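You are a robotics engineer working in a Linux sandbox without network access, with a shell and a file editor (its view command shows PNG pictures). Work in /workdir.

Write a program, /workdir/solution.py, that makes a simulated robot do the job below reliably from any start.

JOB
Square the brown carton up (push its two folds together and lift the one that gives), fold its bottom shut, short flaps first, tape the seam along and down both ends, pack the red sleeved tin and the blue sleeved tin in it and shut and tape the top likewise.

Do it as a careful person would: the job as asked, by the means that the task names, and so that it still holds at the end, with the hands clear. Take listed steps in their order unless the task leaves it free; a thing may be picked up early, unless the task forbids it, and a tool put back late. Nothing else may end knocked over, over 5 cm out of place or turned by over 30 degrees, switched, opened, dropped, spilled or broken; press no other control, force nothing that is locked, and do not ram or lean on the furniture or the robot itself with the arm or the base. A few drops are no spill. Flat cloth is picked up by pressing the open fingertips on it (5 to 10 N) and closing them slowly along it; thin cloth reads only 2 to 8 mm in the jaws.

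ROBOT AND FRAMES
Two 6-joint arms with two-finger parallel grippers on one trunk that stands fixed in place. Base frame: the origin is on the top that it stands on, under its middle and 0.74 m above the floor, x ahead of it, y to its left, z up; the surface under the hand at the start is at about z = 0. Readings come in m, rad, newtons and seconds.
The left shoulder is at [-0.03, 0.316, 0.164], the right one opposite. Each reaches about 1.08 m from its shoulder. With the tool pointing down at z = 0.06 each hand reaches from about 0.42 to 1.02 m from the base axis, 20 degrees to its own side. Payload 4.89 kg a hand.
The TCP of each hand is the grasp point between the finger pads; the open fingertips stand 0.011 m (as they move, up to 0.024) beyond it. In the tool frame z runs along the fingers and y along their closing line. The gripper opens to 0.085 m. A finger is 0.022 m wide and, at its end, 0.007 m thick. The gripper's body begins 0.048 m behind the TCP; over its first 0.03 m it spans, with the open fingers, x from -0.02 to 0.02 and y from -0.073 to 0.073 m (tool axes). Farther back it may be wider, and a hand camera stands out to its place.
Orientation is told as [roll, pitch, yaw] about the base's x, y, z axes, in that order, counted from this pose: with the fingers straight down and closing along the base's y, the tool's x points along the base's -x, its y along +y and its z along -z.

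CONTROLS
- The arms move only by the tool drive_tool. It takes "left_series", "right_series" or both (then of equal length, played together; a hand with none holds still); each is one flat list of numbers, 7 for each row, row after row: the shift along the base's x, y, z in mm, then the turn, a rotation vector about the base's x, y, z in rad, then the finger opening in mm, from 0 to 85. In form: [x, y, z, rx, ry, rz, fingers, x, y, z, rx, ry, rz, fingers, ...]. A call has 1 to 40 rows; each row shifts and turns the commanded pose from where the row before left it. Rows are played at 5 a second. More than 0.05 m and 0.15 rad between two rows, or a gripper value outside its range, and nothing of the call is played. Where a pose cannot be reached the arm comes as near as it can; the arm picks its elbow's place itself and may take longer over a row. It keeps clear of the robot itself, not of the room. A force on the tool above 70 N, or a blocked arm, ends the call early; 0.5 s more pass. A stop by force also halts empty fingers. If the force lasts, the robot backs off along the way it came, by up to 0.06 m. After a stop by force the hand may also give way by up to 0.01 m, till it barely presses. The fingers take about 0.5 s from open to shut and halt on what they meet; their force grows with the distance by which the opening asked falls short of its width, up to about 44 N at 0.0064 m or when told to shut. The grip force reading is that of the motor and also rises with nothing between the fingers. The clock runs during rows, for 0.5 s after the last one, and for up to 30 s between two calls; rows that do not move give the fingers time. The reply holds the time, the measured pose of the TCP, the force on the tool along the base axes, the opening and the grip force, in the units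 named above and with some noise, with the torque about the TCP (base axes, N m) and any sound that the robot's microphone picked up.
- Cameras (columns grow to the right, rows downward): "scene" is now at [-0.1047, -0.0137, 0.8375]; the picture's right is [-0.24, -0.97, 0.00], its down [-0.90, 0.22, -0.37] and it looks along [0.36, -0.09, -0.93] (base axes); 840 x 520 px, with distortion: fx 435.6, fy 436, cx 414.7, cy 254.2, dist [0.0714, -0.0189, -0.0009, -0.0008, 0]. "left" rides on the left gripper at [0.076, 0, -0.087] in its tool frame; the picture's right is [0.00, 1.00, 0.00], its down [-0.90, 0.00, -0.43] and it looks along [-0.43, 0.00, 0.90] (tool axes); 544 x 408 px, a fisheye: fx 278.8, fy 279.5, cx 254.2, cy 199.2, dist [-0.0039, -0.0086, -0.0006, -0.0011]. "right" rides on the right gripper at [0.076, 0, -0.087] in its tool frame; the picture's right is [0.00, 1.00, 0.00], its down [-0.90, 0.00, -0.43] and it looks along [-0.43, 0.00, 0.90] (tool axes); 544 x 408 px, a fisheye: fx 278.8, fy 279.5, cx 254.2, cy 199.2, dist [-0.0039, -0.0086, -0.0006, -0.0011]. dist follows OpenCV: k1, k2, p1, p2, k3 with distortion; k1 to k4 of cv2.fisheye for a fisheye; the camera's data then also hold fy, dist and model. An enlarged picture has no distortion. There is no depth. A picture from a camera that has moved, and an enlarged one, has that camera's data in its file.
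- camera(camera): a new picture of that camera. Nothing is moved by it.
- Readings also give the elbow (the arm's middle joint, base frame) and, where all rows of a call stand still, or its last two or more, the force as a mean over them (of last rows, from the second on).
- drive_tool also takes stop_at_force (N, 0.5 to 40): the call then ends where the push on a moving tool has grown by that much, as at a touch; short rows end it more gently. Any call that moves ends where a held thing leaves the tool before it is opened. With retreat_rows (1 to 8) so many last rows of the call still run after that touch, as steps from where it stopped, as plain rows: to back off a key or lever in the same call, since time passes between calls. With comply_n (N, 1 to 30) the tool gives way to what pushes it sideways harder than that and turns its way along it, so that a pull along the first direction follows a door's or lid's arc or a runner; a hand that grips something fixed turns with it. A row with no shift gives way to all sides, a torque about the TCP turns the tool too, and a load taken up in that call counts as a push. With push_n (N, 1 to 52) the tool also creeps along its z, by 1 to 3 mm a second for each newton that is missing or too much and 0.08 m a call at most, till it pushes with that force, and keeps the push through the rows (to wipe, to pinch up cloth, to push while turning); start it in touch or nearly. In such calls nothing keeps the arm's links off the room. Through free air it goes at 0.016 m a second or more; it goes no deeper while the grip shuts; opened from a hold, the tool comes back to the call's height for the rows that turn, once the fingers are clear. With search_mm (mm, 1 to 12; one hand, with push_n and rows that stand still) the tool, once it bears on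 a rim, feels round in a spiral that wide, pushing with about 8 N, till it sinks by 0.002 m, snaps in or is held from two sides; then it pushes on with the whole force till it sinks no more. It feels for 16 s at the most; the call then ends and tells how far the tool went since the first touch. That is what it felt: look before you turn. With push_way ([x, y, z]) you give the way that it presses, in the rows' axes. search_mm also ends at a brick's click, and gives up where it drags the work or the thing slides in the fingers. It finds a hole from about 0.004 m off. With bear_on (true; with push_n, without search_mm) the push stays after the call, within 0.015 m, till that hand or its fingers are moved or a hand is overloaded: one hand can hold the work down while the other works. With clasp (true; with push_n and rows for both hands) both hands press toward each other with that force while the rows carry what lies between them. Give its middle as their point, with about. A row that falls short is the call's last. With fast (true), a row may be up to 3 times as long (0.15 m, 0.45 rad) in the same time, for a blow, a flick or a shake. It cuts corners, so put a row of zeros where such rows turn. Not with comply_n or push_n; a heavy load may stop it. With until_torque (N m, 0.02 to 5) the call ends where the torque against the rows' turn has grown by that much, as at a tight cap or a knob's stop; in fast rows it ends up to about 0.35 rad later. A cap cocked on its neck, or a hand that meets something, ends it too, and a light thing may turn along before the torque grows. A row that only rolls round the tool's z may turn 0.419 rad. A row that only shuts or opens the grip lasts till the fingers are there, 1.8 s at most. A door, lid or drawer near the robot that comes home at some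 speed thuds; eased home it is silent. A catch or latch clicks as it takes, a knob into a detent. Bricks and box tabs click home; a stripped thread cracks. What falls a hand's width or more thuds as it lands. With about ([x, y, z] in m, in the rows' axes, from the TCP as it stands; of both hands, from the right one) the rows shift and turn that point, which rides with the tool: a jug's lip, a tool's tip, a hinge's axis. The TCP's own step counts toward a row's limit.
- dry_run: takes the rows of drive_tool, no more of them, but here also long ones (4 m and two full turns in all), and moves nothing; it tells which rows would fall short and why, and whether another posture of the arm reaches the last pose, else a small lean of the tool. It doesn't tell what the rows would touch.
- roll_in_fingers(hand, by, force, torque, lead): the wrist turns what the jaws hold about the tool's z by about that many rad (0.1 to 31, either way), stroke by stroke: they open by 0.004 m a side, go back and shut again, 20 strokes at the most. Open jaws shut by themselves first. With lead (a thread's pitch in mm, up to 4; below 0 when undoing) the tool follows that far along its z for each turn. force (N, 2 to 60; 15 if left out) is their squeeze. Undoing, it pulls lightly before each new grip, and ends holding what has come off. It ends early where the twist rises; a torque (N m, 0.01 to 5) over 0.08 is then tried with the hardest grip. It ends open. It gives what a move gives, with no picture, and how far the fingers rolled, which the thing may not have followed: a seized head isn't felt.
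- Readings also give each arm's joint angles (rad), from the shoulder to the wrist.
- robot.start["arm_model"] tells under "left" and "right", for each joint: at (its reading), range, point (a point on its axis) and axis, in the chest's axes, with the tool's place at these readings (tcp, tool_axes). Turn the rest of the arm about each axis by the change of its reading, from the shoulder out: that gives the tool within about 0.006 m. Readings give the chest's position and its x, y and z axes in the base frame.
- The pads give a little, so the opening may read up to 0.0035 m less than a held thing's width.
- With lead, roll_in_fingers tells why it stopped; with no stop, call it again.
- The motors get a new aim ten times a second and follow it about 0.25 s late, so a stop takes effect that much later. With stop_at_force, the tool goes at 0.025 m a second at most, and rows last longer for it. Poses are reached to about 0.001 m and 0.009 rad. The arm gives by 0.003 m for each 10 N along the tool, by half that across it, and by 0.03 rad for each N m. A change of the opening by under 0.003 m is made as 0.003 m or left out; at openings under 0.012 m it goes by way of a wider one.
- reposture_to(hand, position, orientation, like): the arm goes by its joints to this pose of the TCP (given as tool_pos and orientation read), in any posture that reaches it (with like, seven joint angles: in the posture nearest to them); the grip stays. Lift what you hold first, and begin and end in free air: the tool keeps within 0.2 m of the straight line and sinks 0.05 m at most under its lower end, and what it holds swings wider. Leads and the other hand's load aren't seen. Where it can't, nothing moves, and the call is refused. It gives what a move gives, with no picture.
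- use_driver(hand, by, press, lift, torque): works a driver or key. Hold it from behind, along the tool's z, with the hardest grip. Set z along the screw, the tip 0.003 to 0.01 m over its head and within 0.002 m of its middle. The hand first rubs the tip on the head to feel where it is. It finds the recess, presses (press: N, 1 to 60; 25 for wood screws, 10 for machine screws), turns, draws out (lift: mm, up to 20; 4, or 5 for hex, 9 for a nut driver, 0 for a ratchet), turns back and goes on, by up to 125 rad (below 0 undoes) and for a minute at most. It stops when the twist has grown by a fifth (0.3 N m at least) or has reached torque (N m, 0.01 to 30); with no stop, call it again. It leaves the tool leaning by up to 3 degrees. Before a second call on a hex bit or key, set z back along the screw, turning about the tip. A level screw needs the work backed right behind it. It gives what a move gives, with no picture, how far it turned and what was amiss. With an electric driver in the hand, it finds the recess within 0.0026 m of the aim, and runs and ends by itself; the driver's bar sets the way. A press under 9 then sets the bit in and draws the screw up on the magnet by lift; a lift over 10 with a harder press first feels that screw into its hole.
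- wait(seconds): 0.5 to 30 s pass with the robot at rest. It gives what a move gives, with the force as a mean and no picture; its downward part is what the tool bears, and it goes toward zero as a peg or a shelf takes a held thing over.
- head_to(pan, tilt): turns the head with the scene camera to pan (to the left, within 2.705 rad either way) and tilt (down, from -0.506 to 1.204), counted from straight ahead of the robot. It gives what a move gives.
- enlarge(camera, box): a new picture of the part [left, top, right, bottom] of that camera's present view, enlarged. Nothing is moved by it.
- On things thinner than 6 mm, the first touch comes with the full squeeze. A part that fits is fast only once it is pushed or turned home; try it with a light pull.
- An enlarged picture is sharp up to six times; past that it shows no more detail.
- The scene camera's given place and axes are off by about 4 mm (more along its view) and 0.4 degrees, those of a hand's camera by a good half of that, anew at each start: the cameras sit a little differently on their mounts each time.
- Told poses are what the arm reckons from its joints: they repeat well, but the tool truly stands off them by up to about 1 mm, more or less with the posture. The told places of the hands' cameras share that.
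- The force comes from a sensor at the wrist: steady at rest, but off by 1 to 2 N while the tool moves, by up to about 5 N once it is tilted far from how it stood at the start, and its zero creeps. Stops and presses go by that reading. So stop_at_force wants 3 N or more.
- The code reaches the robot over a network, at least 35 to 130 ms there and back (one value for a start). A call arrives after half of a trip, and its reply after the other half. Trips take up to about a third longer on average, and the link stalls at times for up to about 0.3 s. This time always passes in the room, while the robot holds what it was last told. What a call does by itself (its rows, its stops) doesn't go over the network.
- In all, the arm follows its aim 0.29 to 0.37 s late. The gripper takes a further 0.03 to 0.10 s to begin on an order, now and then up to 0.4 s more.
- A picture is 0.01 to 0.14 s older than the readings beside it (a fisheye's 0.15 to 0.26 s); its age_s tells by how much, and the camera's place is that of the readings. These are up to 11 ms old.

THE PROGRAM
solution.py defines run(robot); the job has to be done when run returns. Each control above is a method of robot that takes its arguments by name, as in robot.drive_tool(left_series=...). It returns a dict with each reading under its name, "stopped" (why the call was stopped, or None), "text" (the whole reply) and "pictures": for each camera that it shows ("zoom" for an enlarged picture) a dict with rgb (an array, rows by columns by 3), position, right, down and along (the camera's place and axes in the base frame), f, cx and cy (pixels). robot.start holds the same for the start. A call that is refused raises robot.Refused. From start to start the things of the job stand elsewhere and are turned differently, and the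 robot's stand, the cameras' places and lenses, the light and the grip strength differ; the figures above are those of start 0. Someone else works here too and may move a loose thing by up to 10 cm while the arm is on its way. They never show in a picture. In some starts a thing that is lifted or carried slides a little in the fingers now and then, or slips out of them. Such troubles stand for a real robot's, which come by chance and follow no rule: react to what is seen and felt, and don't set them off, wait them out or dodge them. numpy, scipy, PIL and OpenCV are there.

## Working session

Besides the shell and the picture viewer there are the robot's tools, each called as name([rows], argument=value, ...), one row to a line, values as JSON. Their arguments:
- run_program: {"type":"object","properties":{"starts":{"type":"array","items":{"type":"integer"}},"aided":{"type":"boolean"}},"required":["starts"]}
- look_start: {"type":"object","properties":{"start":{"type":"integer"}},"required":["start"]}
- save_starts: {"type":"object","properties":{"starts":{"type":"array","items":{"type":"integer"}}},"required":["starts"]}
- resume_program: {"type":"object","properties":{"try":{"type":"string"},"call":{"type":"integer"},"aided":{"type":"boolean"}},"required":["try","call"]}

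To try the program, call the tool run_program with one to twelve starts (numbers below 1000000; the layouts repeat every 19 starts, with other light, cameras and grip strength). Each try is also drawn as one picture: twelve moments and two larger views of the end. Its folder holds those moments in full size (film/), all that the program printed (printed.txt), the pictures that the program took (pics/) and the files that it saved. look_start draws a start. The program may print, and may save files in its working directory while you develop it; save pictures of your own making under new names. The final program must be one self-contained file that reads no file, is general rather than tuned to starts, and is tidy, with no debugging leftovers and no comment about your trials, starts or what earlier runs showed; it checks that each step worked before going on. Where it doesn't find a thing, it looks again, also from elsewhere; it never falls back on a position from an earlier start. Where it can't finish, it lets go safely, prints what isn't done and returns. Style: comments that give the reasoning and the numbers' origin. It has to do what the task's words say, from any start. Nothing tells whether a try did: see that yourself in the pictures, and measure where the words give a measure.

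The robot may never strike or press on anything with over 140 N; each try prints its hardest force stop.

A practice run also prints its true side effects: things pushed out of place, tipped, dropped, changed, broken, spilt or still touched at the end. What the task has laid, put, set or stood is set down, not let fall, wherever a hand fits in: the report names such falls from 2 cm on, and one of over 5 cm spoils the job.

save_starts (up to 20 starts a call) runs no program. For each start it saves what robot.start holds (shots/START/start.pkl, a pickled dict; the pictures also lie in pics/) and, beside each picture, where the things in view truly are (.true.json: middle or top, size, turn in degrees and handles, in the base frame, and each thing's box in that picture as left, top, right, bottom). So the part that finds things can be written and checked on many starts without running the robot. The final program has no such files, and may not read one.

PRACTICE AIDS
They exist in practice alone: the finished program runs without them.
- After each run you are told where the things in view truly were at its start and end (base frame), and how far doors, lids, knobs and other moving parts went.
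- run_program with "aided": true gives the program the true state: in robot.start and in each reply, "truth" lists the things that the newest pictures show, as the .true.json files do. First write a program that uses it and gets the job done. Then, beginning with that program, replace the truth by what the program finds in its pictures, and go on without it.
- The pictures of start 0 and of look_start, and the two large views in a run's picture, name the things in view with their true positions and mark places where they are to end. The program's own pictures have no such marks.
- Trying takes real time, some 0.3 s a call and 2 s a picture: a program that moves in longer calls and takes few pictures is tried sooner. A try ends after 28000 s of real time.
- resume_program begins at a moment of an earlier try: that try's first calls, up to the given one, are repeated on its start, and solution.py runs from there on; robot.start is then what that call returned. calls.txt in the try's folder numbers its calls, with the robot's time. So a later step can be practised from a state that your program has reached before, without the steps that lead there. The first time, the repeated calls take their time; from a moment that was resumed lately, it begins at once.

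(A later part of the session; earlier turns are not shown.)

```bash
cd /workdir; sed -n 290,527p src/d_see.py; grep -n "camera left\|camera right" runs/071_start45/log.txt | head -5
```

```text
OUTLINES = {"gun": gun_outline(), "red tin": TinOutline(RED), "blue tin": TinOutline(BLUE / 1.5), "carton": carton_outline()}
MAP_POINTS = np.insert(MAP_LOW + MAP_STEP * np.moveaxis(np.indices(MAP_SHAPE), 0, -1), 2, 0, -1)


def table_colour(colours, seen):
    """The wood's colour: the median of all that is brownish within the arms' reach."""
    return np.median(colours[(seen > 0.95) & (colours @ BLUE < -0.2) & (norm(MAP_POINTS - [0.3, -0.1, 0]) < 0.6)], 0)


def find(picture, name, near=None):
    """The best pose for a loose thing anywhere in a picture, or within 20 cm of a pose, and its score."""
    outline = OUTLINES[name]
    height = {"gun": HUB[2], "carton": SLIT[2]}.get(name, 2 * TIN[2])
    points = MAP_POINTS + height * Z
    colours, seen = picture.sample(points, 0.001)
    if name == "carton":   # a slit is much darker than the plain brown card on both sides of it
        closed = cv2.morphologyEx(colours, cv2.MORPH_CLOSE, np.ones((3, 3)))
        plain = cv2.morphologyEx(closed, cv2.MORPH_GRADIENT, np.ones((7, 7))).max(-1) < 0.3
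        clue = (closed - colours) @ LIGHT * plain * (norm((closed - table_colour(colours, seen)) @ CONTRAST.T) < 0.6)
        pivots, yaws, width, least = (SLIT, SLIT * [1, -1, 1]), range(0, 360, 2), 0.005, 0.1
    else:
        clue = cv2.blur((colours - table_colour(colours, seen)) @ (BLUE / 1.5 if name == "blue tin" else RED) * seen, (7, 7))
        pivots, yaws = ([HUB], range(0, 360, 5)) if name == "gun" else ([height * Z], range(0, 180, 10))
        width, least = 0.006, 0.35
    possible = (seen > 0.95) & (points[..., 0] < 0.62) & (near is None or norm(MAP_POINTS - near[:3, 3]) < 0.2)
    clue = np.where(possible, clue, 0).ravel()
    order = np.argsort(-clue)[:400]
    return outline.search(picture, points.reshape(-1, 3)[order[clue[order] > least]], pivots, yaws, width)


def without_gun(picture, name, places):
    """The gun's red hub can pass for the red tin, so it is masked for that."""
    if name != "red tin" or "gun" not in places:
        return picture
    picture = copy(picture)
    picture.hide([[*apply(places["gun"], HUB), 0.04]])
    return picture


def find_again(picture, name, places):
    """The place and score of a loose thing that is probably where it was, but may have been moved."""
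    picture, old = without_gun(picture, name, places), places[name]
    near = OUTLINES[name].refine(picture, old, 0.004, (0.012, 5))
    far = near if near[1] > PLAIN else find(picture, name, old)
    if picture.model == "fisheye":
        is_credible = far[1] > FAINT
    else:   # from afar and half hidden, a tin also fits when turned on the spot
        is_credible = far[1] > FOUND + 0.03 and (name not in TINS or apart(far[0], old)[0] > 0.03)
    place, score = far if is_credible and far[1] > near[1] + 0.03 else near
    return place @ on_table(0, 0, 180 * (name in TINS and place[:3, 0] @ old[:3, 0] < 0)), score


def find_leaflets(picture):
    outline, found = leaflet_outline(), []
    points = MAP_POINTS[(MAP_POINTS[..., 0] > 0.3) & (MAP_POINTS[..., 0] < 0.62)].reshape(-1, MAP_SHAPE[1], 3)[:, ::3].reshape(-1, 3)
    for _ in range(2):
        place, score = outline.search(picture, points, [0 * Z], range(-16, 17, 4), 0.006)
        found += [place] * int(score > FOUND)
        points = points[np.abs(points[:, 1] - place[1, 3]) > 2 * LEAFLET_HALF_WIDTH]
    return found


def strange_cells(picture, places):
    """The map cells that show anything but bare table and the loose things at these places, and those seen at all."""
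    colours, seen = picture.sample(MAP_POINTS, 0.002)
    difference = colours - table_colour(colours, seen)
    # Shadows change the wood's lightness softly and its hue hardly; things differ in hue or have sharp edges.
    sharp = cv2.morphologyEx((colours @ LIGHT).astype(np.float32), cv2.MORPH_GRADIENT, np.ones((3, 3)))
    # The gun's handle, which is off the table, casts a sharp and reddish one, though.
    shaded = np.min([block_distance(MAP_POINTS, *block) for block in blocks_of("gun", places["gun"])], 0) < 0.06
    strange = ((np.abs(difference @ BLUE) > 0.25) | (difference @ RED > 0.25) | (sharp > 0.4)) & (seen > 0.95) & ~shaded
    shown = picture.project(MAP_POINTS)
    for name, place in places.items():
        for frame, half in blocks_of(name, place):
            hull = cv2.convexHull(picture.project(apply(frame, np.array(list(product((1, -1), repeat=3))) * (half + [0.014, 0.014, 0]))))
            covered = np.zeros(picture.image.shape[:2], np.uint8)
            cv2.fillConvexPoly(covered, np.rint(hull).astype(np.int32), 1)
            strange &= cv2.remap(covered, shown, None, cv2.INTER_NEAREST) == 0
    return strange, seen > 0.95


def clutter_map(pictures, places):
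    """Each map cell's distance from anything but bare table and the loose things."""
    strange, seen = np.any([strange_cells(picture, places) for picture in pictures], 0)
    strange = cv2.morphologyEx(strange.astype(np.uint8), cv2.MORPH_OPEN, np.ones((2, 2)))
    _, labels, stats, _ = cv2.connectedComponentsWithStats(strange)
    strange = (stats[:, cv2.CC_STAT_AREA] > 12)[labels] & (labels > 0)   # smaller specks are knots in the wood
    strange = cv2.morphologyEx(strange.astype(np.uint8), cv2.MORPH_CLOSE, np.ones((7, 7))) > 0   # wooden parts look like table
    nearest = distance_transform_edt(~seen, return_distances=False, return_indices=True)
    return distance_transform_edt(~strange[tuple(nearest)]) * MAP_STEP   # what is hidden is taken to be like its surroundings


POST_BALLS = np.array([[*a + (b - a) * share, radius] for a, b, radius in zip(POST_FROM, POST_TO, POST_RADII)
                       for share in sweep(0, 0.6, 0.03)])   # its top is out of the scene camera's view
# The caps' outlines from the head, with the arms folded back, measured at a height of 0.22 m.
CAPS, CAP_RADII = np.array([[0.0574, 0.4147, 0.22], [0.0574, -0.4167, 0.22]]), np.array([0.059, 0.0535, 0])
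# A loose thing's outline scores about 0.55 on it, and below 0.42 elsewhere. FAINT will do where it is expected.
FAINT, FOUND, SURE, PLAIN = UNSEEN + 0.04, 0.42, 0.46, 0.52
BOX_FOUND, BOX_PLAIN = 0.5, 0.64    # the box's scores about 0.7, and up to 0.57 where only some edges are met
HEAD_PANS, HEAD_TILT = (-0.15, -0.7, 0.4), 1.2   # the first looks at the table between the arms


class Eyes:
    """Takes pictures and finds the things in them."""

    def __init__(self, cell):
        self.cell, self.robot = cell, cell.robot
        self.mount = np.eye(4)   # the scene camera's true pose in its told one
        self.pan = self.overview = None

    def clear_view(self, pan=HEAD_PANS[0]):
        self.cell.fold_back(*self.cell.arms)
        if pan != self.pan:
            self.robot.head_to(pan=pan, tilt=HEAD_TILT)
            self.pan = pan

    def scene_picture(self, data):
        return Picture(data, np.vstack([POST_BALLS, *[arm.balls() + [0, 0, 0, 0.012] for arm in self.cell.arms]]), self.mount)

    def glance(self):
        """A picture past the arms, wherever they are."""
        return self.scene_picture(self.robot.camera(camera="scene")["pictures"]["scene"])

    def look(self, pan=HEAD_PANS[0]):
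        self.clear_view(pan)
        return self.glance()

    def calibrate(self):
        """Correct the scene camera by the blue caps on the arms' bases; untold, it is off by 1 cm on the table."""
        self.clear_view()
        picture = self.overview = Picture(self.robot.camera(camera="scene")["pictures"]["scene"], NO_LOAD)
        points, outward = circle(0 * Z, 1, 16)
        outline = Outline((any_step, (points * CAP_RADII, outward)))
        caps = [outline.refine(picture, pose(cap), 0.004, (0.024, 0)) for cap in CAPS]
        if min(score for _, score in caps) > FOUND:
            true, shown = ((np.array(points) - picture.position) @ picture.rotation for points in (CAPS, [cap[:3, 3] for cap, _ in caps]))
            # The least turn and shift, weighed by their told spreads, that bring both caps within half a millimetre.
            error = least_squares(lambda error: [*np.cross(unit(Rotation.from_rotvec(error[:3]).apply(shown)), true - error[3:]).ravel() / 0.0005,
                                                 *error / [0.007, 0.007, 0.007, 0.004, 0.004, 0.008]], np.zeros(6)).x
            self.mount = pose(error[3:], Rotation.from_rotvec(error[:3]).as_matrix())

    def close_up(self, middle, radius):
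        """An enlarged part of the scene camera's view."""
        self.clear_view()
        whole = self.overview
        centre, half = whole.project(middle), radius * whole.focal[0] / norm(middle - whole.position)
        size = whole.image.shape[1::-1]
        box = np.clip([centre - half, centre + half], 0, size).ravel()
        return self.scene_picture(self.robot.enlarge(camera="scene", box=[int(edge) for edge in box])["pictures"]["zoom"])

    def hand_picture(self, arm):
        self.cell.wait(0.5)   # its pictures are up to 0.26 s old
        fingers = [[*apply(arm.tool, [0, side * (arm.width / 2 + out), along]), radius] for side in (1, -1)
                   for out, along, radius in ((0.004, 0.01, 0.014), (0.008, -0.008, 0.016), (0.016, -0.03, 0.022), (-0.02, -0.068, 0.025))]
        hiding = np.vstack([fingers, POST_BALLS, self.cell.other(arm).balls()])
        return Picture(self.robot.camera(camera=arm.side)["pictures"][arm.side], hiding)

    def views(self):
        """Pictures of the table from ever other places."""
        for pan in HEAD_PANS:
            yield self.look(pan)
        left, right = self.cell.arms
        for arm, x, y in ((left, 0.54, -0.03), (right, 0.4, -0.45), (right, 0.3, -0.7), (left, 0.2, 0.08), (left, 0.4, 0.25)):
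            with suppress(Trouble):
                self.cell.travel(arm, pose([x, y, 0.36], TOOL_DOWN))
                yield self.hand_picture(arm)

    def find_things(self, names, known):
        """The places of loose things, and the pictures that it took. `known` are the places of others."""
        places, scores, pictures = {}, dict.fromkeys(sorted(names, key=lambda name: name != "gun"), FOUND), []
        for picture in self.views():
            pictures.append(picture)
            for name in scores:
                place, score = find(without_gun(picture, name, {**known, **places}), name) if scores[name] < SURE else (None, 0)
                if score > scores[name]:
                    places[name], scores[name] = place, score
            if min(scores.values()) > SURE:
                break
        if len(places) < len(names):
            raise Trouble("could not find the " + " and the ".join(sorted(set(names) - set(places))))
        return places, pictures

    def survey(self):
        """Find the loose things, and note all else on the bench as things to keep clear of."""
        cell = self.cell
        # Until the bench has been seen, the hands keep above the leaflets' height and go no farther ahead.
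        cell.drive({arm: [raised(arm.aim, max(0, 0.42 - arm.aim[2, 3]))] for arm in cell.arms})
        cell.blocks["bench"] = [(pose([0.75, 0, 0]), np.array([0.5, 2, 0.3])),
                                (pose(X * (max(arm.tool[0, 3] for arm in cell.arms) + 0.25)), np.array([0.1, 2, 2]))]
        self.calibrate()
        places, pictures = self.find_things(list(OUTLINES), {})
        pictures = [picture for picture in pictures if picture.model != "fisheye"]
        leaflets = [place for picture in pictures for place in find_leaflets(picture)]
        cell.clutter = clutter_map(pictures, places)
        if leaflets:   # their stands are 17 cm deep, so the wall is no nearer than that behind them
            wall = pose(X * (max(place[0, 3] for place in leaflets) + 0.27)), np.array([0.1, 2, 2])
            cell.blocks["bench"] = [wall, *map(leaflet_block, leaflets)]
        return places

    def loose_thing(self, name, places, arm):
        """Where a thing is that a hand is lined up on; someone may have moved it meanwhile."""
        place, score = find_again(self.hand_picture(arm), name, places)
        if score < FAINT:
            raise Trouble(f"the {name} is not where it was")
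        return places[name] if is_near(place, places[name], 0.007, 3.5) else place   # that is within this camera's own error

    def grip_on_gun(self, arm, grip):
        """The tool's pose in the frame of the gun that it holds, which may have pivoted and slid between the pads."""
        picture, pads = self.hand_picture(arm), pose(arm.tool[:3, 3], axes(arm.tool[:3, 1], arm.tool[:3, 0]))
        near, far = (OUTLINES["gun"].refine(picture, arm.tool @ inverse(grip), 0.003, reach, pads) for reach in ((0.003, 4), (0.024, 16)))
        gun, score = far if far[1] > near[1] + 0.04 else near
        if score < FOUND:
            raise Trouble("the gun does not show in the fingers")
        return inverse(gun) @ arm.tool

    def flat_carton(self, place):
        """Where exactly the flat carton is, which was seen at this place."""
        return OUTLINES["carton"].refine(self.close_up(apply(place, FLAT_MIDDLE * X), 0.26), place, 0.004, (0.008, 2))[0]

    def box(self, picture, shapes):
        """Where the box is and what shape it has, from this picture or else from others; and a close-up of it."""
        for picture in chain([picture], self.views()):
            box, score = find_box(picture, shapes, self.cell.clutter)
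            if score > BOX_FOUND:
                picture = self.close_up(box.frame[:3, 3], 0.22)
                # Card against card shows little, so it takes the close-up to tell which flaps are folded.
                box = best_fit(picture, [box.but(folded=folded) for folded in {shape.folded for shape in shapes}])[0]
                return fit_box(picture, fit_shape(picture, box))[0], picture
        raise Trouble("could not find the box")

    def tins_in(self, box, arm):
        """The tins whose sleeves show on the floor of the box, to a hand above it."""
        points = footprint(-INNER[0] + 0.01, INNER[0] - 0.01, INNER[1] - 0.01, 0.004)[:, :3] + Z * 2 * TIN[2]
        colours, seen = self.hand_picture(arm).sample(apply(box.ground(), points), 0.002)
        colours = colours[seen > 0.95] - np.median(colours[seen > 0.95], 0)
        # A sleeve's top is a sixth of that area; a third of one will do.
        return {name for name, colour in zip(TINS, (RED, BLUE / 1.5)) if (colours @ colour > 0.5).sum() > len(points) / 18}

17:9 loose_thing:1235/hand_picture:1189 t=34 camera left
31:20 loose_thing:1235/hand_picture:1189 t=56 camera left
51:31 loose_thing:1235/hand_picture:1189 t=77 camera left
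71:42 loose_thing:1235/hand_picture:1189 t=99 camera left
91:53 loose_thing:1235/hand_picture:1189 t=120 camera left
```

```bash
cd /workdir; cat > /tmp/p1.py <<'E'
import sys; sys.path.insert(0,'/workdir/dev')
from see import *
for l,D in logged('071_start45'):
    if l['call']==20:
        p=picture_of(l,D); rgb=masked(p,D); rgb=np.ascontiguousarray(cv2.resize(rgb,None,fx=2,fy=2,interpolation=cv2.INTER_CUBIC))
        t=true_place(l,'red tin'); raw=rgb.copy()
        for look,(pts,out) in S.OUTLINES['red tin'].groups:
            for u in p.project(S.apply(t,pts.reshape(-1,3))): cv2.circle(rgb,(int(u[0]*2),int(u[1]*2)),1,(0,255,0),-1)
        sheet([raw,rgb],2,700); 
        c=p.project(S.apply(t,np.array([0,0,0.042]))); print(c, D['rgb'][int(c[1])-8:int(c[1])+9:4,int(c[0])-8:int(c[0])+9:4].reshape(-1,3)[::3])
        break
E
OMP_NUM_THREADS=1 python /tmp/p1.py
```

```text
[250.905 219.49 ] [[203 103  99]
 [212 117 111]
 [215 117 113]
 [229 122 117]
 [255 255 251]
 [223 114 109]
 [230 146 139]
 [230 126 121]
 [233 142 135]]
```

View /workdir/v/a.png

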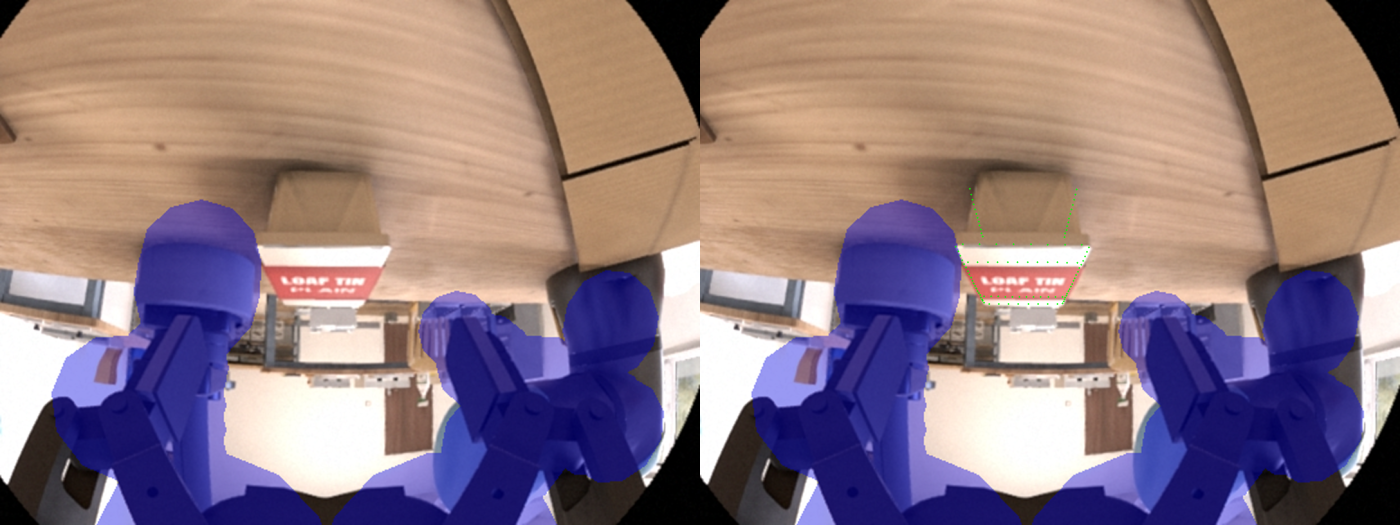

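```bash
cd /workdir; cat > /tmp/e.py <<'E'
exec(open('/tmp/ed1.py').read())
f='src/d_see.py'
sub(f,'''        self.pan = self.overview = None
''','''        self.pan = self.overview = None
        self.doubted = {}        # the last place at which a hand's camera missed a thing
''')
sub(f,'''        if score < FAINT:
            raise Trouble(f"the {name} is not where it was")
        return places[name] if is_near(place, places[name], 0.007, 3.5) else place   # that is within this camera's own error
''','''        if score > FAINT:
            return places[name] if is_near(place, places[name], 0.007, 3.5) else place   # that is within this camera's own error
        # From low down it may not show. So the scene camera is believed if it finds it at the same place once more.
        before, self.doubted[name] = self.doubted.get(name), places[name]
        if before is None or apart(before, places[name])[0] > 0.012:
            raise Trouble(f"the {name} is not where it was")
        return places[name]
''')
E
python /tmp/e.py; cat /tmp/k.txt; grep -E '^(STEP|  )' runs/071_start44/log.txt | grep -vE 'roller|find_box|  find (gun|red|blue|carton)' | sed -n 1,50p | cut -c1-170; python - <<'E'
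import json
for l in open('/workdir/runs/071_start44/truth.jsonl'):
    l=json.loads(l)
    if l['call']<130: print(l['call'],l['cam'],l['by'][-3:],[(t['centre'],t['yaw']) for t in l['truth'] or () if 'end handle' in t['name']])
E
```

```text
STEP 0 survey real 0
STEP 1 plan real 18
  sites W (305 -116 55.0) T (306 -120 25.0) 1 S (297 -132 -86.0) (297 -132 -86.0) gun (320 -460 -135.0)
STEP 2 square the carton real 89
  rooms [50]
  again blue tin (431 -46 125.1) 0.50 was (433 -44 127.7) true (432 -45 125.0)
  rooms [50]
  carton (84 -246 -6.2) true (86 -244 -7.0)
  again blue tin (479 14 87.9) 0.48 was (478 15 90.0) true (478 14 88.0)
  rooms [4]
  again carton (86 -250 -5.4) 0.47 was (84 -246 -6.2) true (86 -244 -7.0)
  again carton (290 -135 -82.7) 0.55 was (297 -132 -86.0) true (289 -136 -83.0)
  carton (289 -136 -82.6) true (289 -136 -83.0)
  again blue tin (479 14 88.1) 0.49 was (479 14 87.9) true (478 14 88.0)
  rooms [16, 13]
  again carton (290 -135 -82.7) 0.47 was (289 -136 -82.6) true (289 -136 -83.0)
  again blue tin (482 14 93.5) 0.42 was (479 14 88.1) true (478 14 88.0)
  BOX (284 -129 -82.7) up0 [0, 0, 0, 0] a89 err(-4 1 0.3) bb=4 bt=-1 bw=90
STEP 3 stand it bottom up real 216
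  rooms [17, 17]
  again blue tin (483 18 101.4) 0.42 was (482 14 93.5) true (478 14 88.0)
  BOX (297 -122 -85.3) up-1 [-3, 0, 6, 0] a89 err(-3 4 0.7) bb=4 fb=1 rb=-1 rw=91
STEP 4 fold the bottom's short flaps real 249
  rooms [16]
  again blue tin (483 15 95.1) 0.40 was (482 14 93.5) true (478 14 88.0)
  BOX (313 -118 -119.8) up-1 [0, 0, 6, 0] a89 err(8 1 5.2) bb=4 bw=89 fb=1 rb=-1 rw=91
  rooms [16]
  again blue tin (483 16 96.3) 0.39 was (482 14 93.5) true (478 14 88.0)
  BOX (303 -115 -124.2) up-1 [3, -3, 6, 0] a89 err(-3 -1 0.8) bb=4 bw=91 fb=1 rb=-1 rw=89
  rooms [20]
  !!TROUBLE ('no free way',) fetch_gun:1932 move_gun:1923 sliding:1573 floor_way:1564 find_path:217
  again gun (300 -431 -175.1) 0.59 was (320 -460 -135.0) true -
  again blue tin (483 16 95.7) 0.39 was (482 14 93.5) true (478 14 88.0)
  BOX (303 -115 -124.2) up-1 [3, -3, 6, 0] a89 err(-3 -1 0.8) bb=4 bw=91 fb=1 rb=-1 rw=89
  rooms [34]
  !!TROUBLE ('no free way',) fetch_gun:1932 move_gun:1923 sliding:1573 floor_way:1564 find_path:217
  again gun (307 -434 -173.3) 0.59 was (320 -460 -135.0) true -
  again blue tin (484 16 96.1) 0.39 was (482 14 93.5) true (478 14 88.0)
  BOX (303 -116 -124.2) up-1 [3, -3, 6, 0] a89 err(-3 -2 0.8) bb=4 bw=91 fb=1 rb=-1 rw=89
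  rooms [37]
  again gun (306 -434 -173.7) 0.59 was (320 -460 -135.0) true -
  again blue tin (483 16 96.3) 0.39 was (482 14 93.5) true (478 14 88.0)
  BOX (303 -116 -124.1) up-1 [3, -3, 6, 0] a89 err(-3 -2 0.9) bb=4 bw=91 fb=1 rb=-1 rw=89
  rooms [37]
  again gun (305 -433 -173.2) 0.59 was (320 -460 -135.0) true -
  again blue tin (483 16 96.6) 0.39 was (482 14 93.5) true (478 14 88.0)
  BOX (303 -116 -124.1) up-1 [3, -3, 6, 0] a89 err(-3 -2 0.9) bb=4 bw=91 fb=1 rb=-1 rw=89
  rooms [37]
  again gun (305 -434 -173.3) 0.59 was (320 -460 -135.0) true -
  again blue tin (484 16 96.1) 0.39 was (482 14 93.5) true (478 14 88.0)
5 scene ['survey', 'survey', 'calibrate'] []
6 scene ['views', 'look', 'glance'] []
9 left ['pick', 'loose_thing', 'hand_picture'] [([0.375, 0.057, 0.009], -90.0), ([0.375, 0.132, 0.009], -90.0)]
20 left ['pick', 'loose_thing', 'hand_picture'] []
30 scene ['look_around', 'look', 'glance'] []
31 zoom ['w', 'flat_carton', 'close_up'] []
33 scene ['drag', 'check_in_place', 'glance'] []
42 scene ['look_around', 'look', 'glance'] []
43 zoom ['w', 'flat_carton', 'close_up'] []
46 scene ['square', 'check_in_place', 'glance'] [([0.375, 0.057, 0.009], -90.0)]
63 scene ['look_around', 'look', 'glance'] []
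64 zoom ['w', 'box', 'close_up'] []
67 scene ['clasp', 'check_in_place', 'glance'] []
76 scene ['look_around', 'look', 'glance'] []
77 zoom ['w', 'box', 'close_up'] []
79 scene ['steer', 'check_in_place', 'glance'] []
87 scene ['look_around', 'look', 'glance'] []
88 zoom ['w', 'box', 'close_up'] []
90 scene ['steer', 'check_in_place', 'glance'] []
98 scene ['look_around', 'look', 'glance'] []
99 zoom ['w', 'box', 'close_up'] []
102 right ['pick', 'loose_thing', 'hand_picture'] []
112 scene ['look_around', 'look', 'glance'] []
113 zoom ['w', 'box', 'close_up'] []
116 right ['pick', 'loose_thing', 'hand_picture'] []
126 scene ['look_around', 'look', 'glance'] []
127 zoom ['w', 'box', 'close_up'] []Traceback (most recent call last):
  File "/tmp/e.py", line 3, in <module>
    sub(f,'''        self.pan = self.overview = None
    ~~~^^^^^^^^^^^^^^^^^^^^^^^^^^^^^^^^^^^^^^^^^^^^^
    ''','''        self.pan = self.overview = None
    ^^^^^^^^^^^^^^^^^^^^^^^^^^^^^^^^^^^^^^^^^^^^^^
            self.doubted = {}        # the last place at which a hand's camera missed a thing
            ^^^^^^^^^^^^^^^^^^^^^^^^^^^^^^^^^^^^^^^^^^^^^^^^^^^^^^^^^^^^^^^^^^^^^^^^^^^^^^^^^
    ''')
    ^^^^
  File "<string>", line 3, in sub
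FileNotFoundError: [Errno 2] No such file or directory: '/workdir/src/src/d_see.py'
```

```bash
cd /workdir; sed -i "s#f='src/d_see.py'#f='d_see.py'#" /tmp/e.py; python /tmp/e.py; cat /tmp/k.txt; python - <<'E'
import pickle
g=open('/workdir/runs/071_start44/replies.pkl','rb'); last=None
while True:
    try: k,n,r=pickle.load(g)
    except EOFError: break
    h=[(t['centre'],t['yaw']) for t in r.get('truth') or () if 'end handle' in t['name']]
    if h and h!=last: print(k,n,h); last=h
E
sed -n '/^4[3-9] /,/^100 /p' runs/071_start44/log.txt | grep -v '^  ' | cut -c1-210 | sed -n '1,60p'
```

```text
7 drive_tool [([0.375, 0.057, 0.009], -90.0), ([0.375, 0.132, 0.009], -90.0)]
39 drive_tool [([0.375, 0.057, 0.009], -90.0)]
285 drive_tool [([0.387, 0.077, 0.009], -115.0)]
43 flat_carton:1251/close_up:1182 t=125 enlarge scene
44 begin:593/travel:587 t=130 |l p[272,-10,80] F[0.4,0.7,0.3] M[-0.07,0.06,0.0] w49.9
45 begin:593/travel:587 t=134 |r p[325,-412,78] F[-0.3,-0.1,0.6] M[-0.03,-0.04,0.0] w49.9
46 check_in_place:1825/glance:1155 t=134 camera scene
47 square:2034 t=139 |l p[273,-10,23] F[0.1,-0.1,0.8] M[0.06,0.02,0.03] w49.9 |r p[324,-412,26] F[-0.3,0.3,1.1] M[-0.1,-0.03,0.01] w49.9
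48 square:2037 t=142 |l p[275,-22,24] F[-0.1,4.9,1.0] M[-0.01,0.03,0.0] w49.9 |r p[322,-399,27] F[0.4,-4.1,0.0] M[-0.09,-0.03,0.0] w49.9
49 square:2039/press:535 t=144 |r p[322,-397,28] F[1.6,-12.7,-0.2] M[-0.21,0.02,0.01] w49.9
50 square:2039/press:535 t=145 |r p[322,-396,28] F[1.8,-14.7,-0.1] M[-0.27,0.01,0.03] w49.9
51 square:2041 t=149 |r p[322,-391,61] F[1.2,-12.9,1.5] M[-0.2,0.01,0.01] w50.6
52 square:2045 t=153 |r p[313,-325,153] F[2.9,-6.0,0.2] M[-0.12,-0.22,0.12] w49.9
53 square:2046 t=154 |l p[275,-23,23] F[0.1,6.4,0.6] M[0.06,-0.03,0.21] w50.6 |r p[314,-325,153] F[3.2,-6.0,0.0] M[-0.1,-0.19,0.13] w49.9
54 square:2049 t=157 |l p[273,-14,24] F[-0.5,1.9,-1.5] M[0.06,-0.06,0.11] w49.9 |r p[303,-251,171] F[-0.6,-1.6,2.8] M[-0.06,0.03,0.03] w50.6
55 square:2050 t=158 |r p[304,-251,171] F[-2.3,-1.7,12.1] M[-0.03,0.16,0.07] w51.5
56 square:2051 t=161 |l p[267,32,165] F[0.2,0.3,-0.4] M[-0.03,0.0,0.0] w49.9
57 square:2052/fold_back:608 t=165 |l p[290,385,502] F[-0.6,-1.3,-1.1] M[0.2,-0.13,-0.02] w49.9
58 square:2054 t=169 |r p[292,-166,146] F[-0.2,-0.2,1.8] M[-0.11,0.01,0.02] w50.6 STOP stopped in row 14 (right hand): the held thing left the tool; the commanded pose is now th
59 square:2054 t=171 |r p[290,-146,128] F[0.5,-1.1,1.9] M[0.01,0.05,0.04] w49.9
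60 square:2055/wait:527 t=176 |l p[290,385,502] F[-0.6,-1.1,-0.8] M[0.18,-0.11,-0.02] w49.9 |r p[290,-146,128] F[0.2,-0.8,1.9] M[0.05,0.05,0.04] w50.6
61 square:2056 t=182 |r p[309,-297,210] F[-0.5,0.0,0.5] M[-0.03,-0.06,-0.02] w49.9
62 clear_view:1145/fold_back:608 t=186 |r p[290,-385,503] F[0.4,-1.0,-1.8] M[0.01,-0.08,-0.01] w49.9
63 look:1159/glance:1155 t=186 camera scene
64 box:1258/close_up:1182 t=186 enlarge scene
STEP 3 stand it bottom up real 216
65 begin:593/travel:587 t=194 |l p[256,31,106] F[0.4,-0.3,-1.0] M[-0.03,-0.13,-0.05] w60.2
66 begin:593/travel:587 t=199 |r p[315,-291,108] F[0.2,0.8,2.9] M[-0.22,-0.24,0.17] w0.0
67 check_in_place:1825/glance:1155 t=199 camera scene
68 roll:2062/clasp:2069 t=203 |l p[259,11,86] F[0.5,0.2,-0.3] M[-0.02,-0.03,-0.1] w60.2 |r p[313,-271,88] F[0.1,1.5,3.3] M[-0.3,-0.28,0.24] w0.0
69 roll:2062/clasp:2074 t=206 |l p[262,-8,86] F[-0.8,2.8,-1.0] M[-0.08,-0.19,0.01] w60.5 |r p[310,-252,88] F[-0.2,-2.2,2.9] M[-0.24,-0.29,0.15] w0.0
70 roll:2062/clasp:2085 t=207 |l p[261,-8,85] F[-1.5,3.0,-1.1] M[0.02,-0.23,-0.04] w60.5
71 roll:2062/clasp:2089 t=211 |l p[300,-1,167] F[-1.0,4.3,1.8] M[0.18,-0.23,0.04] w60.5 |r p[319,-249,168] F[0.1,-2.8,2.2] M[-0.32,-0.25,0.18] w0.0
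72 roll:2062/clasp:2089 t=214 |l p[298,18,132] F[-0.2,0.8,1.4] M[0.12,-0.16,0.14] w60.2 |r p[321,-268,133] F[0.1,1.4,3.1] M[-0.3,-0.23,0.2] w0.0
73 roll:2062/clasp:2089 t=215 |l p[296,39,152] F[-0.3,1.0,0.7] M[0.04,-0.1,0.14] w60.2 |r p[321,-288,154] F[0.3,1.4,2.5] M[-0.26,-0.15,0.22] w0.0
74 clear_view:1145/fold_back:608 t=220 |r p[291,-385,503] F[0.1,-0.8,-1.8] M[-0.01,-0.11,0.01] w0.0
75 clear_view:1145/fold_back:608 t=224 |l p[290,385,503] F[-1.0,-0.6,-0.7] M[0.11,-0.15,-0.09] w60.2
76 look:1159/glance:1155 t=224 camera scene
77 box:1258/close_up:1182 t=224 enlarge scene
STEP 4 fold the bottom's short flaps real 249
78 begin:593/travel:587 t=230 |l p[233,-128,298] F[-0.2,1.2,0.9] M[-0.14,-0.01,0.03] w40.0
79 check_in_place:1825/glance:1155 t=230 camera scene
80 steer:2005/pinch:2013 t=236 |l p[226,-128,238] F[-0.6,-0.8,1.2] M[0.15,-0.11,0.01] w40.0
81 pinch:2014/grip:524 t=238 |l p[226,-128,238] F[-0.7,-0.8,1.4] M[0.14,-0.12,0.0] w12.2
82 pinch:2015/grip:524 t=240 |l p[226,-128,238] F[-1.1,-0.8,1.4] M[0.14,-0.2,-0.02] w3.5
83 steer:2007 t=243 |l p[248,-75,238] F[-0.4,-0.2,0.8] M[0.01,-0.15,0.05] w3.5
84 steer:2008/grip:524 t=244 |l p[248,-75,238] F[-0.8,-0.1,0.5] M[0.04,-0.11,0.0] w19.8
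85 steer:2009 t=246 |l p[253,-79,297] F[-0.5,-0.4,0.2] M[0.08,-0.06,-0.01] w19.8
86 clear_view:1145/fold_back:608 t=250 |l p[290,385,502] F[-1.3,-0.6,-0.5] M[0.11,-0.18,-0.11] w19.8
87 look:1159/glance:1155 t=250 camera scene
88 box:1258/close_up:1182 t=250 enlarge scene
89 begin:593/travel:587 t=257 |l p[258,-86,297] F[-0.1,0.0,0.6] M[0.03,-0.02,0.01] w40.0
90 check_in_place:1825/glance:1155 t=257 camera scene
91 steer:2005/pinch:2013 t=260 |l p[252,-83,238] F[-0.5,-0.6,0.5] M[0.12,-0.07,0.01] w40.0
92 pinch:2014/grip:524 t=262 |l p[252,-83,238] F[-0.6,-0.1,0.6] M[0.06,-0.04,0.01] w12.2
93 pinch:2015/grip:524 t=264 |l p[252,-83,238] F[-0.5,-0.7,0.3] M[0.05,-0.23,0.02] w3.5
94 steer:2007 t=265 |l p[247,-76,238] F[-0.5,0.0,0.7] M[0.06,-0.25,0.08] w3.5
95 steer:2008/grip:524 t=267 |l p[247,-76,238] F[-0.1,-0.1,0.3] M[0.04,-0.03,0.01] w19.8
96 steer:2009 t=268 |l p[252,-79,298] F[-0.8,0.0,0.1] M[0.02,-0.1,0.02] w19.8
97 clear_view:1145/fold_back:608 t=273 |l p[290,384,503] F[-1.6,-0.5,-0.2] M[0.07,-0.2,-0.13] w19.8
98 look:1159/glance:1155 t=273 camera scene
99 box:1258/close_up:1182 t=273 enlarge scene
100 begin:593/travel:587 t=280 |r p[164,-650,112] F[0.1,0.5,1.0] M[-0.07,0.01,0.01] w50.6
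```

```bash
cd /workdir; cat > /tmp/p2.py <<'E'
import sys; sys.path.insert(0,'/workdir/dev')
from see import *
ims=[]
for l,D in logged('071_start44'):
    if l['cam']=='scene' and l['call'] in(6,30,42,46,63,67,76,87):
        p=picture_of(l,D); c=p.project(np.array([0.37,0.04,0.0])).astype(int)
        im=cv2.resize(D['rgb'][c[1]-60:c[1]+60,c[0]-70:c[0]+70],None,fx=3,fy=3,interpolation=cv2.INTER_CUBIC); cv2.putText(im,str(l['call']),(5,25),0,0.9,(255,255,0),2); ims.append(im)
    if l['call']>90: break
sheet(ims,4,380)
E
OMP_NUM_THREADS=1 python /tmp/p2.py; cat /tmp/k.txt
```

```text
(no output)
```

View /workdir/v/a.png

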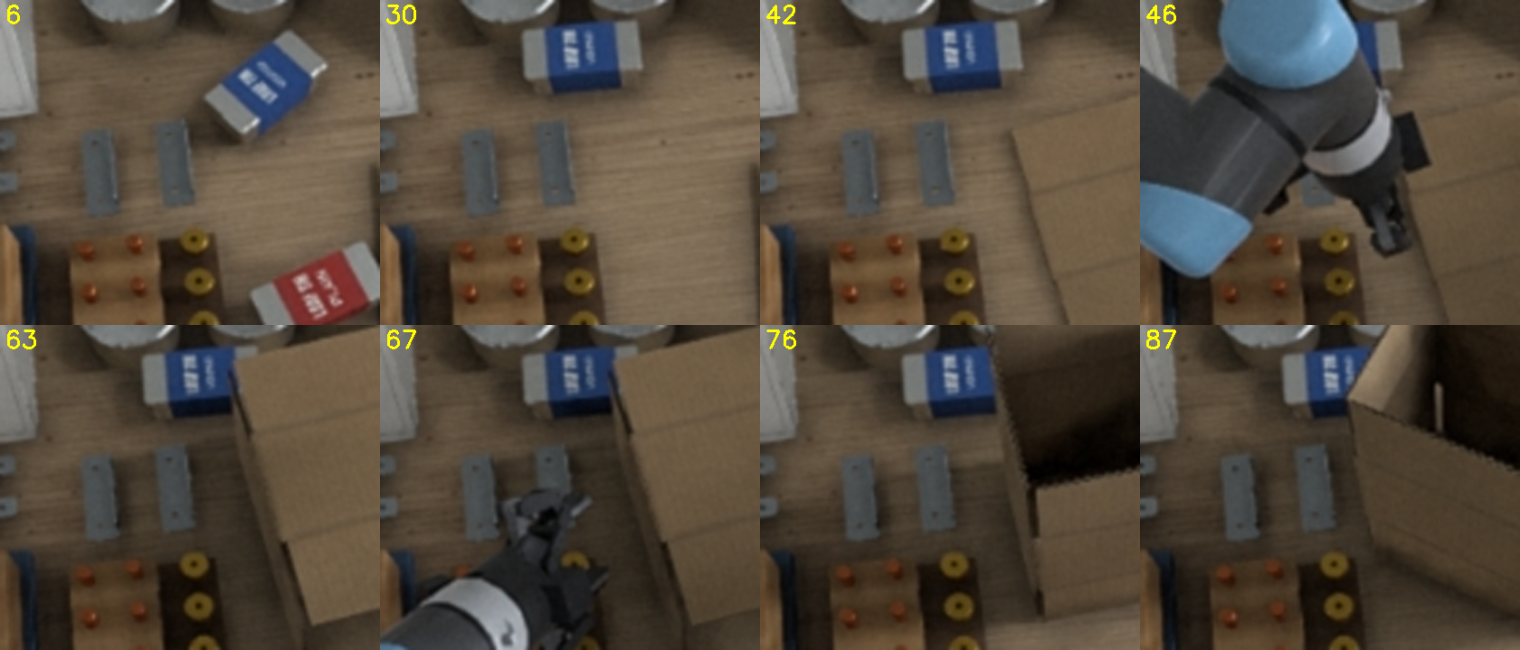

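```bash
cd /workdir; cat > /tmp/p2.py <<'E'
import sys; sys.path.insert(0,'/workdir/dev')
from see import *
ims=[]
for l,D in logged('071_start44'):
    if l['cam']=='scene' and l['call']>90 and l['by'][-2]=='look':
        p=picture_of(l,D); c=p.project(np.array([0.37,0.0,0.0])).astype(int)
        im=cv2.resize(D['rgb'][c[1]-50:c[1]+50,c[0]-70:c[0]+70],None,fx=2,fy=2,interpolation=cv2.INTER_CUBIC); cv2.putText(im,str(l['call']),(5,25),0,0.9,(255,255,0),2); ims.append(im)
sheet(ims,5,280)
E
OMP_NUM_THREADS=1 python /tmp/p2.py; cat /tmp/k.txt; grep -E 'STOP|TROUBLE|^STEP|BOX' runs/071_start44/log.txt | sed -n '14,70p' | cut -c1-230
```

```text
4  OK sim 834 cpu 58 n19   W[0.3,-0.1,55.0] S[0.3,-0.1,-83.0,-0.1] T[0.31,-0.12,5.0]+1 gun[0.36,-0.4,-135.0,True] 15s ['gunway0']  
5  OK sim 921 cpu 83 n22   W[0.36,-0.07,55.0] S[0.3,-0.12,-90.0,-0.08] T[0.31,-0.08,25.0]+1 gun[0.18,-0.2,135.0,False] 31s ['gunway32', 'gunway48', 'gunway0']  
6  OK sim 892 cpu 102 n21   W[0.3,-0.13,55.0] S[0.3,-0.13,-86.0,-0.13] T[0.31,-0.12,25.0]+1 gun[0.32,-0.48,-135.0,False] 27s ['gunway0'] {'e the carton': 5, 'e the bottom': 4, 'tape the top': 5} [('tape the bottom', ['tape', 'travel'], (-0.003, 'w2-Oupper', 'left'))]
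  BOX (303 -116 -124.2) up-1 [3, -3, 6, 0] a89 err(-3 -2 0.8) bb=4 bw=91 fb=1 rb=-1 rw=89
  BOX (303 -116 -124.1) up-1 [3, -3, 6, 0] a89 err(-3 -2 0.9) bb=4 bw=91 fb=1 rb=-1 rw=89
  BOX (303 -116 -124.1) up-1 [3, -3, 6, 0] a89 err(-3 -2 0.9) bb=4 bw=91 fb=1 rb=-1 rw=89
  BOX (303 -116 -124.2) up-1 [3, -3, 6, 0] a89 err(-3 -2 0.8) bb=4 bw=91 fb=1 rb=-1 rw=89
  BOX (303 -116 -124.2) up-1 [3, -3, 6, 0] a89 err(-3 -2 0.8) bb=4 bw=91 fb=1 rb=-1 rw=89
180 fold_short_flaps:2109 t=471 |l p[371,-16,245] F[1.3,2.7,0.6] M[0.05,-0.07,0.02] w0.0 |r p[236,-213,245] F[-1.6,-2.2,1.3] M[-0.13,0.0,-0.04] w0.0 STOP stopped in row 8 (right hand): the force on the tool changed by as much as w
  !!TROUBLE ("a move was stopped (stopped in row 8 (right hand): the force on the tool changed by as much as was asked; the commanded pose now lies on the row's line, as far along as the tool got)",) fold_short_flaps:2109 play:598
  BOX (303 -112 -119.6) up-1 [0, 0, 6, 0] a89 err(-4 -1 -0.6) bb=3 bw=94 fb=1 rb=1 rw=86
193 fold_short_flaps:2109 t=498 |l p[362,-7,245] F[1.6,3.5,0.3] M[0.04,-0.08,0.03] w0.0 |r p[245,-216,245] F[-2.1,-3.4,1.5] M[-0.04,0.01,0.0] w0.0 STOP stopped in row 8 (right hand): the force on the tool changed by as much as was
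  !!TROUBLE ("a move was stopped (stopped in row 8 (right hand): the force on the tool changed by as much as was asked; the commanded pose now lies on the row's line, as far along as the tool got)",) fold_short_flaps:2109 play:598
  BOX (303 -110 -116.8) up-1 [0, 0, 6, 0] a89 err(-3 -3 -1.8) bb=3 fb=1 rb=1 rw=85
  BOX (303 -116 -125.0) up-1 [3, 0, 6, 0] a89 err(-4 -1 0.0) bb=3 bw=92 fb=1 rb=1 rw=88
217 fold_short_flaps:2109 t=549 |l p[372,-18,245] F[1.4,2.2,-0.1] M[0.04,-0.05,0.03] w0.0 |r p[236,-215,245] F[-1.3,-1.9,1.5] M[-0.13,0.02,-0.03] w0.0 STOP stopped in row 8 (right hand): the force on the tool changed by as much as
  !!TROUBLE ("a move was stopped (stopped in row 8 (right hand): the force on the tool changed by as much as was asked; the commanded pose now lies on the row's line, as far along as the tool got)",) fold_short_flaps:2109 play:598
  BOX (305 -119 -118.8) up-1 [0, 0, 3, 0] a89 err(-2 -1 0.2) bb=3 bw=94 fb=1 rb=1 rw=86
  BOX (301 -119 -127.6) up-1 [3, -3, 3, 0] a89 err(-5 -4 -2.6) bb=3 bw=94 fb=1 rb=1 rw=86
241 fold_short_flaps:2109 t=599 |l p[375,-24,245] F[1.3,2.2,0.5] M[0.07,-0.06,0.03] w0.0 |r p[229,-213,245] F[-1.5,-1.8,0.4] M[-0.05,0.01,-0.01] w0.0 STOP stopped in row 8 (left hand): the force on the tool changed by as much as w
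  !!TROUBLE ("a move was stopped (stopped in row 8 (left hand): the force on the tool changed by as much as was asked; the commanded pose now lies on the row's line, as far along as the tool got)",) fold_short_flaps:2109 play:598 
  BOX (309 -109 -117.5) up-1 [0, 0, 3, 3] a89 err(-0 0 1.5) bb=3 bw=100 fb=1 rb=2 rw=80
  BOX (300 -118 -128.2) up-1 [0, 0, 3, -3] a89 err(-7 -4 -3.2) bb=3 bw=98 fb=1 rb=1 rw=82
  BOX (344 -57 -127.6) up-1 [3, 0, 6, -3] a89 err(-13 -5 -2.6) bb=3 rb=2 rw=83
  BOX (310 -104 -120.7) up-1 [3, 9, 6, -6] a89 err(-3 4 3.3) bb=1 fb=1 rb=1 rw=92
  BOX (310 -104 -120.7) up-1 [3, 9, 6, -6] a89 err(-3 4 3.3) bb=1 fb=1 rb=1 rw=92
  BOX (349 -37 -121.5) up-1 [3, 3, 6, -6] a89 err(-6 -2 -0.5) bb=1 rb=1
  !!TROUBLE ('it did not work in 6 tries',) 
```

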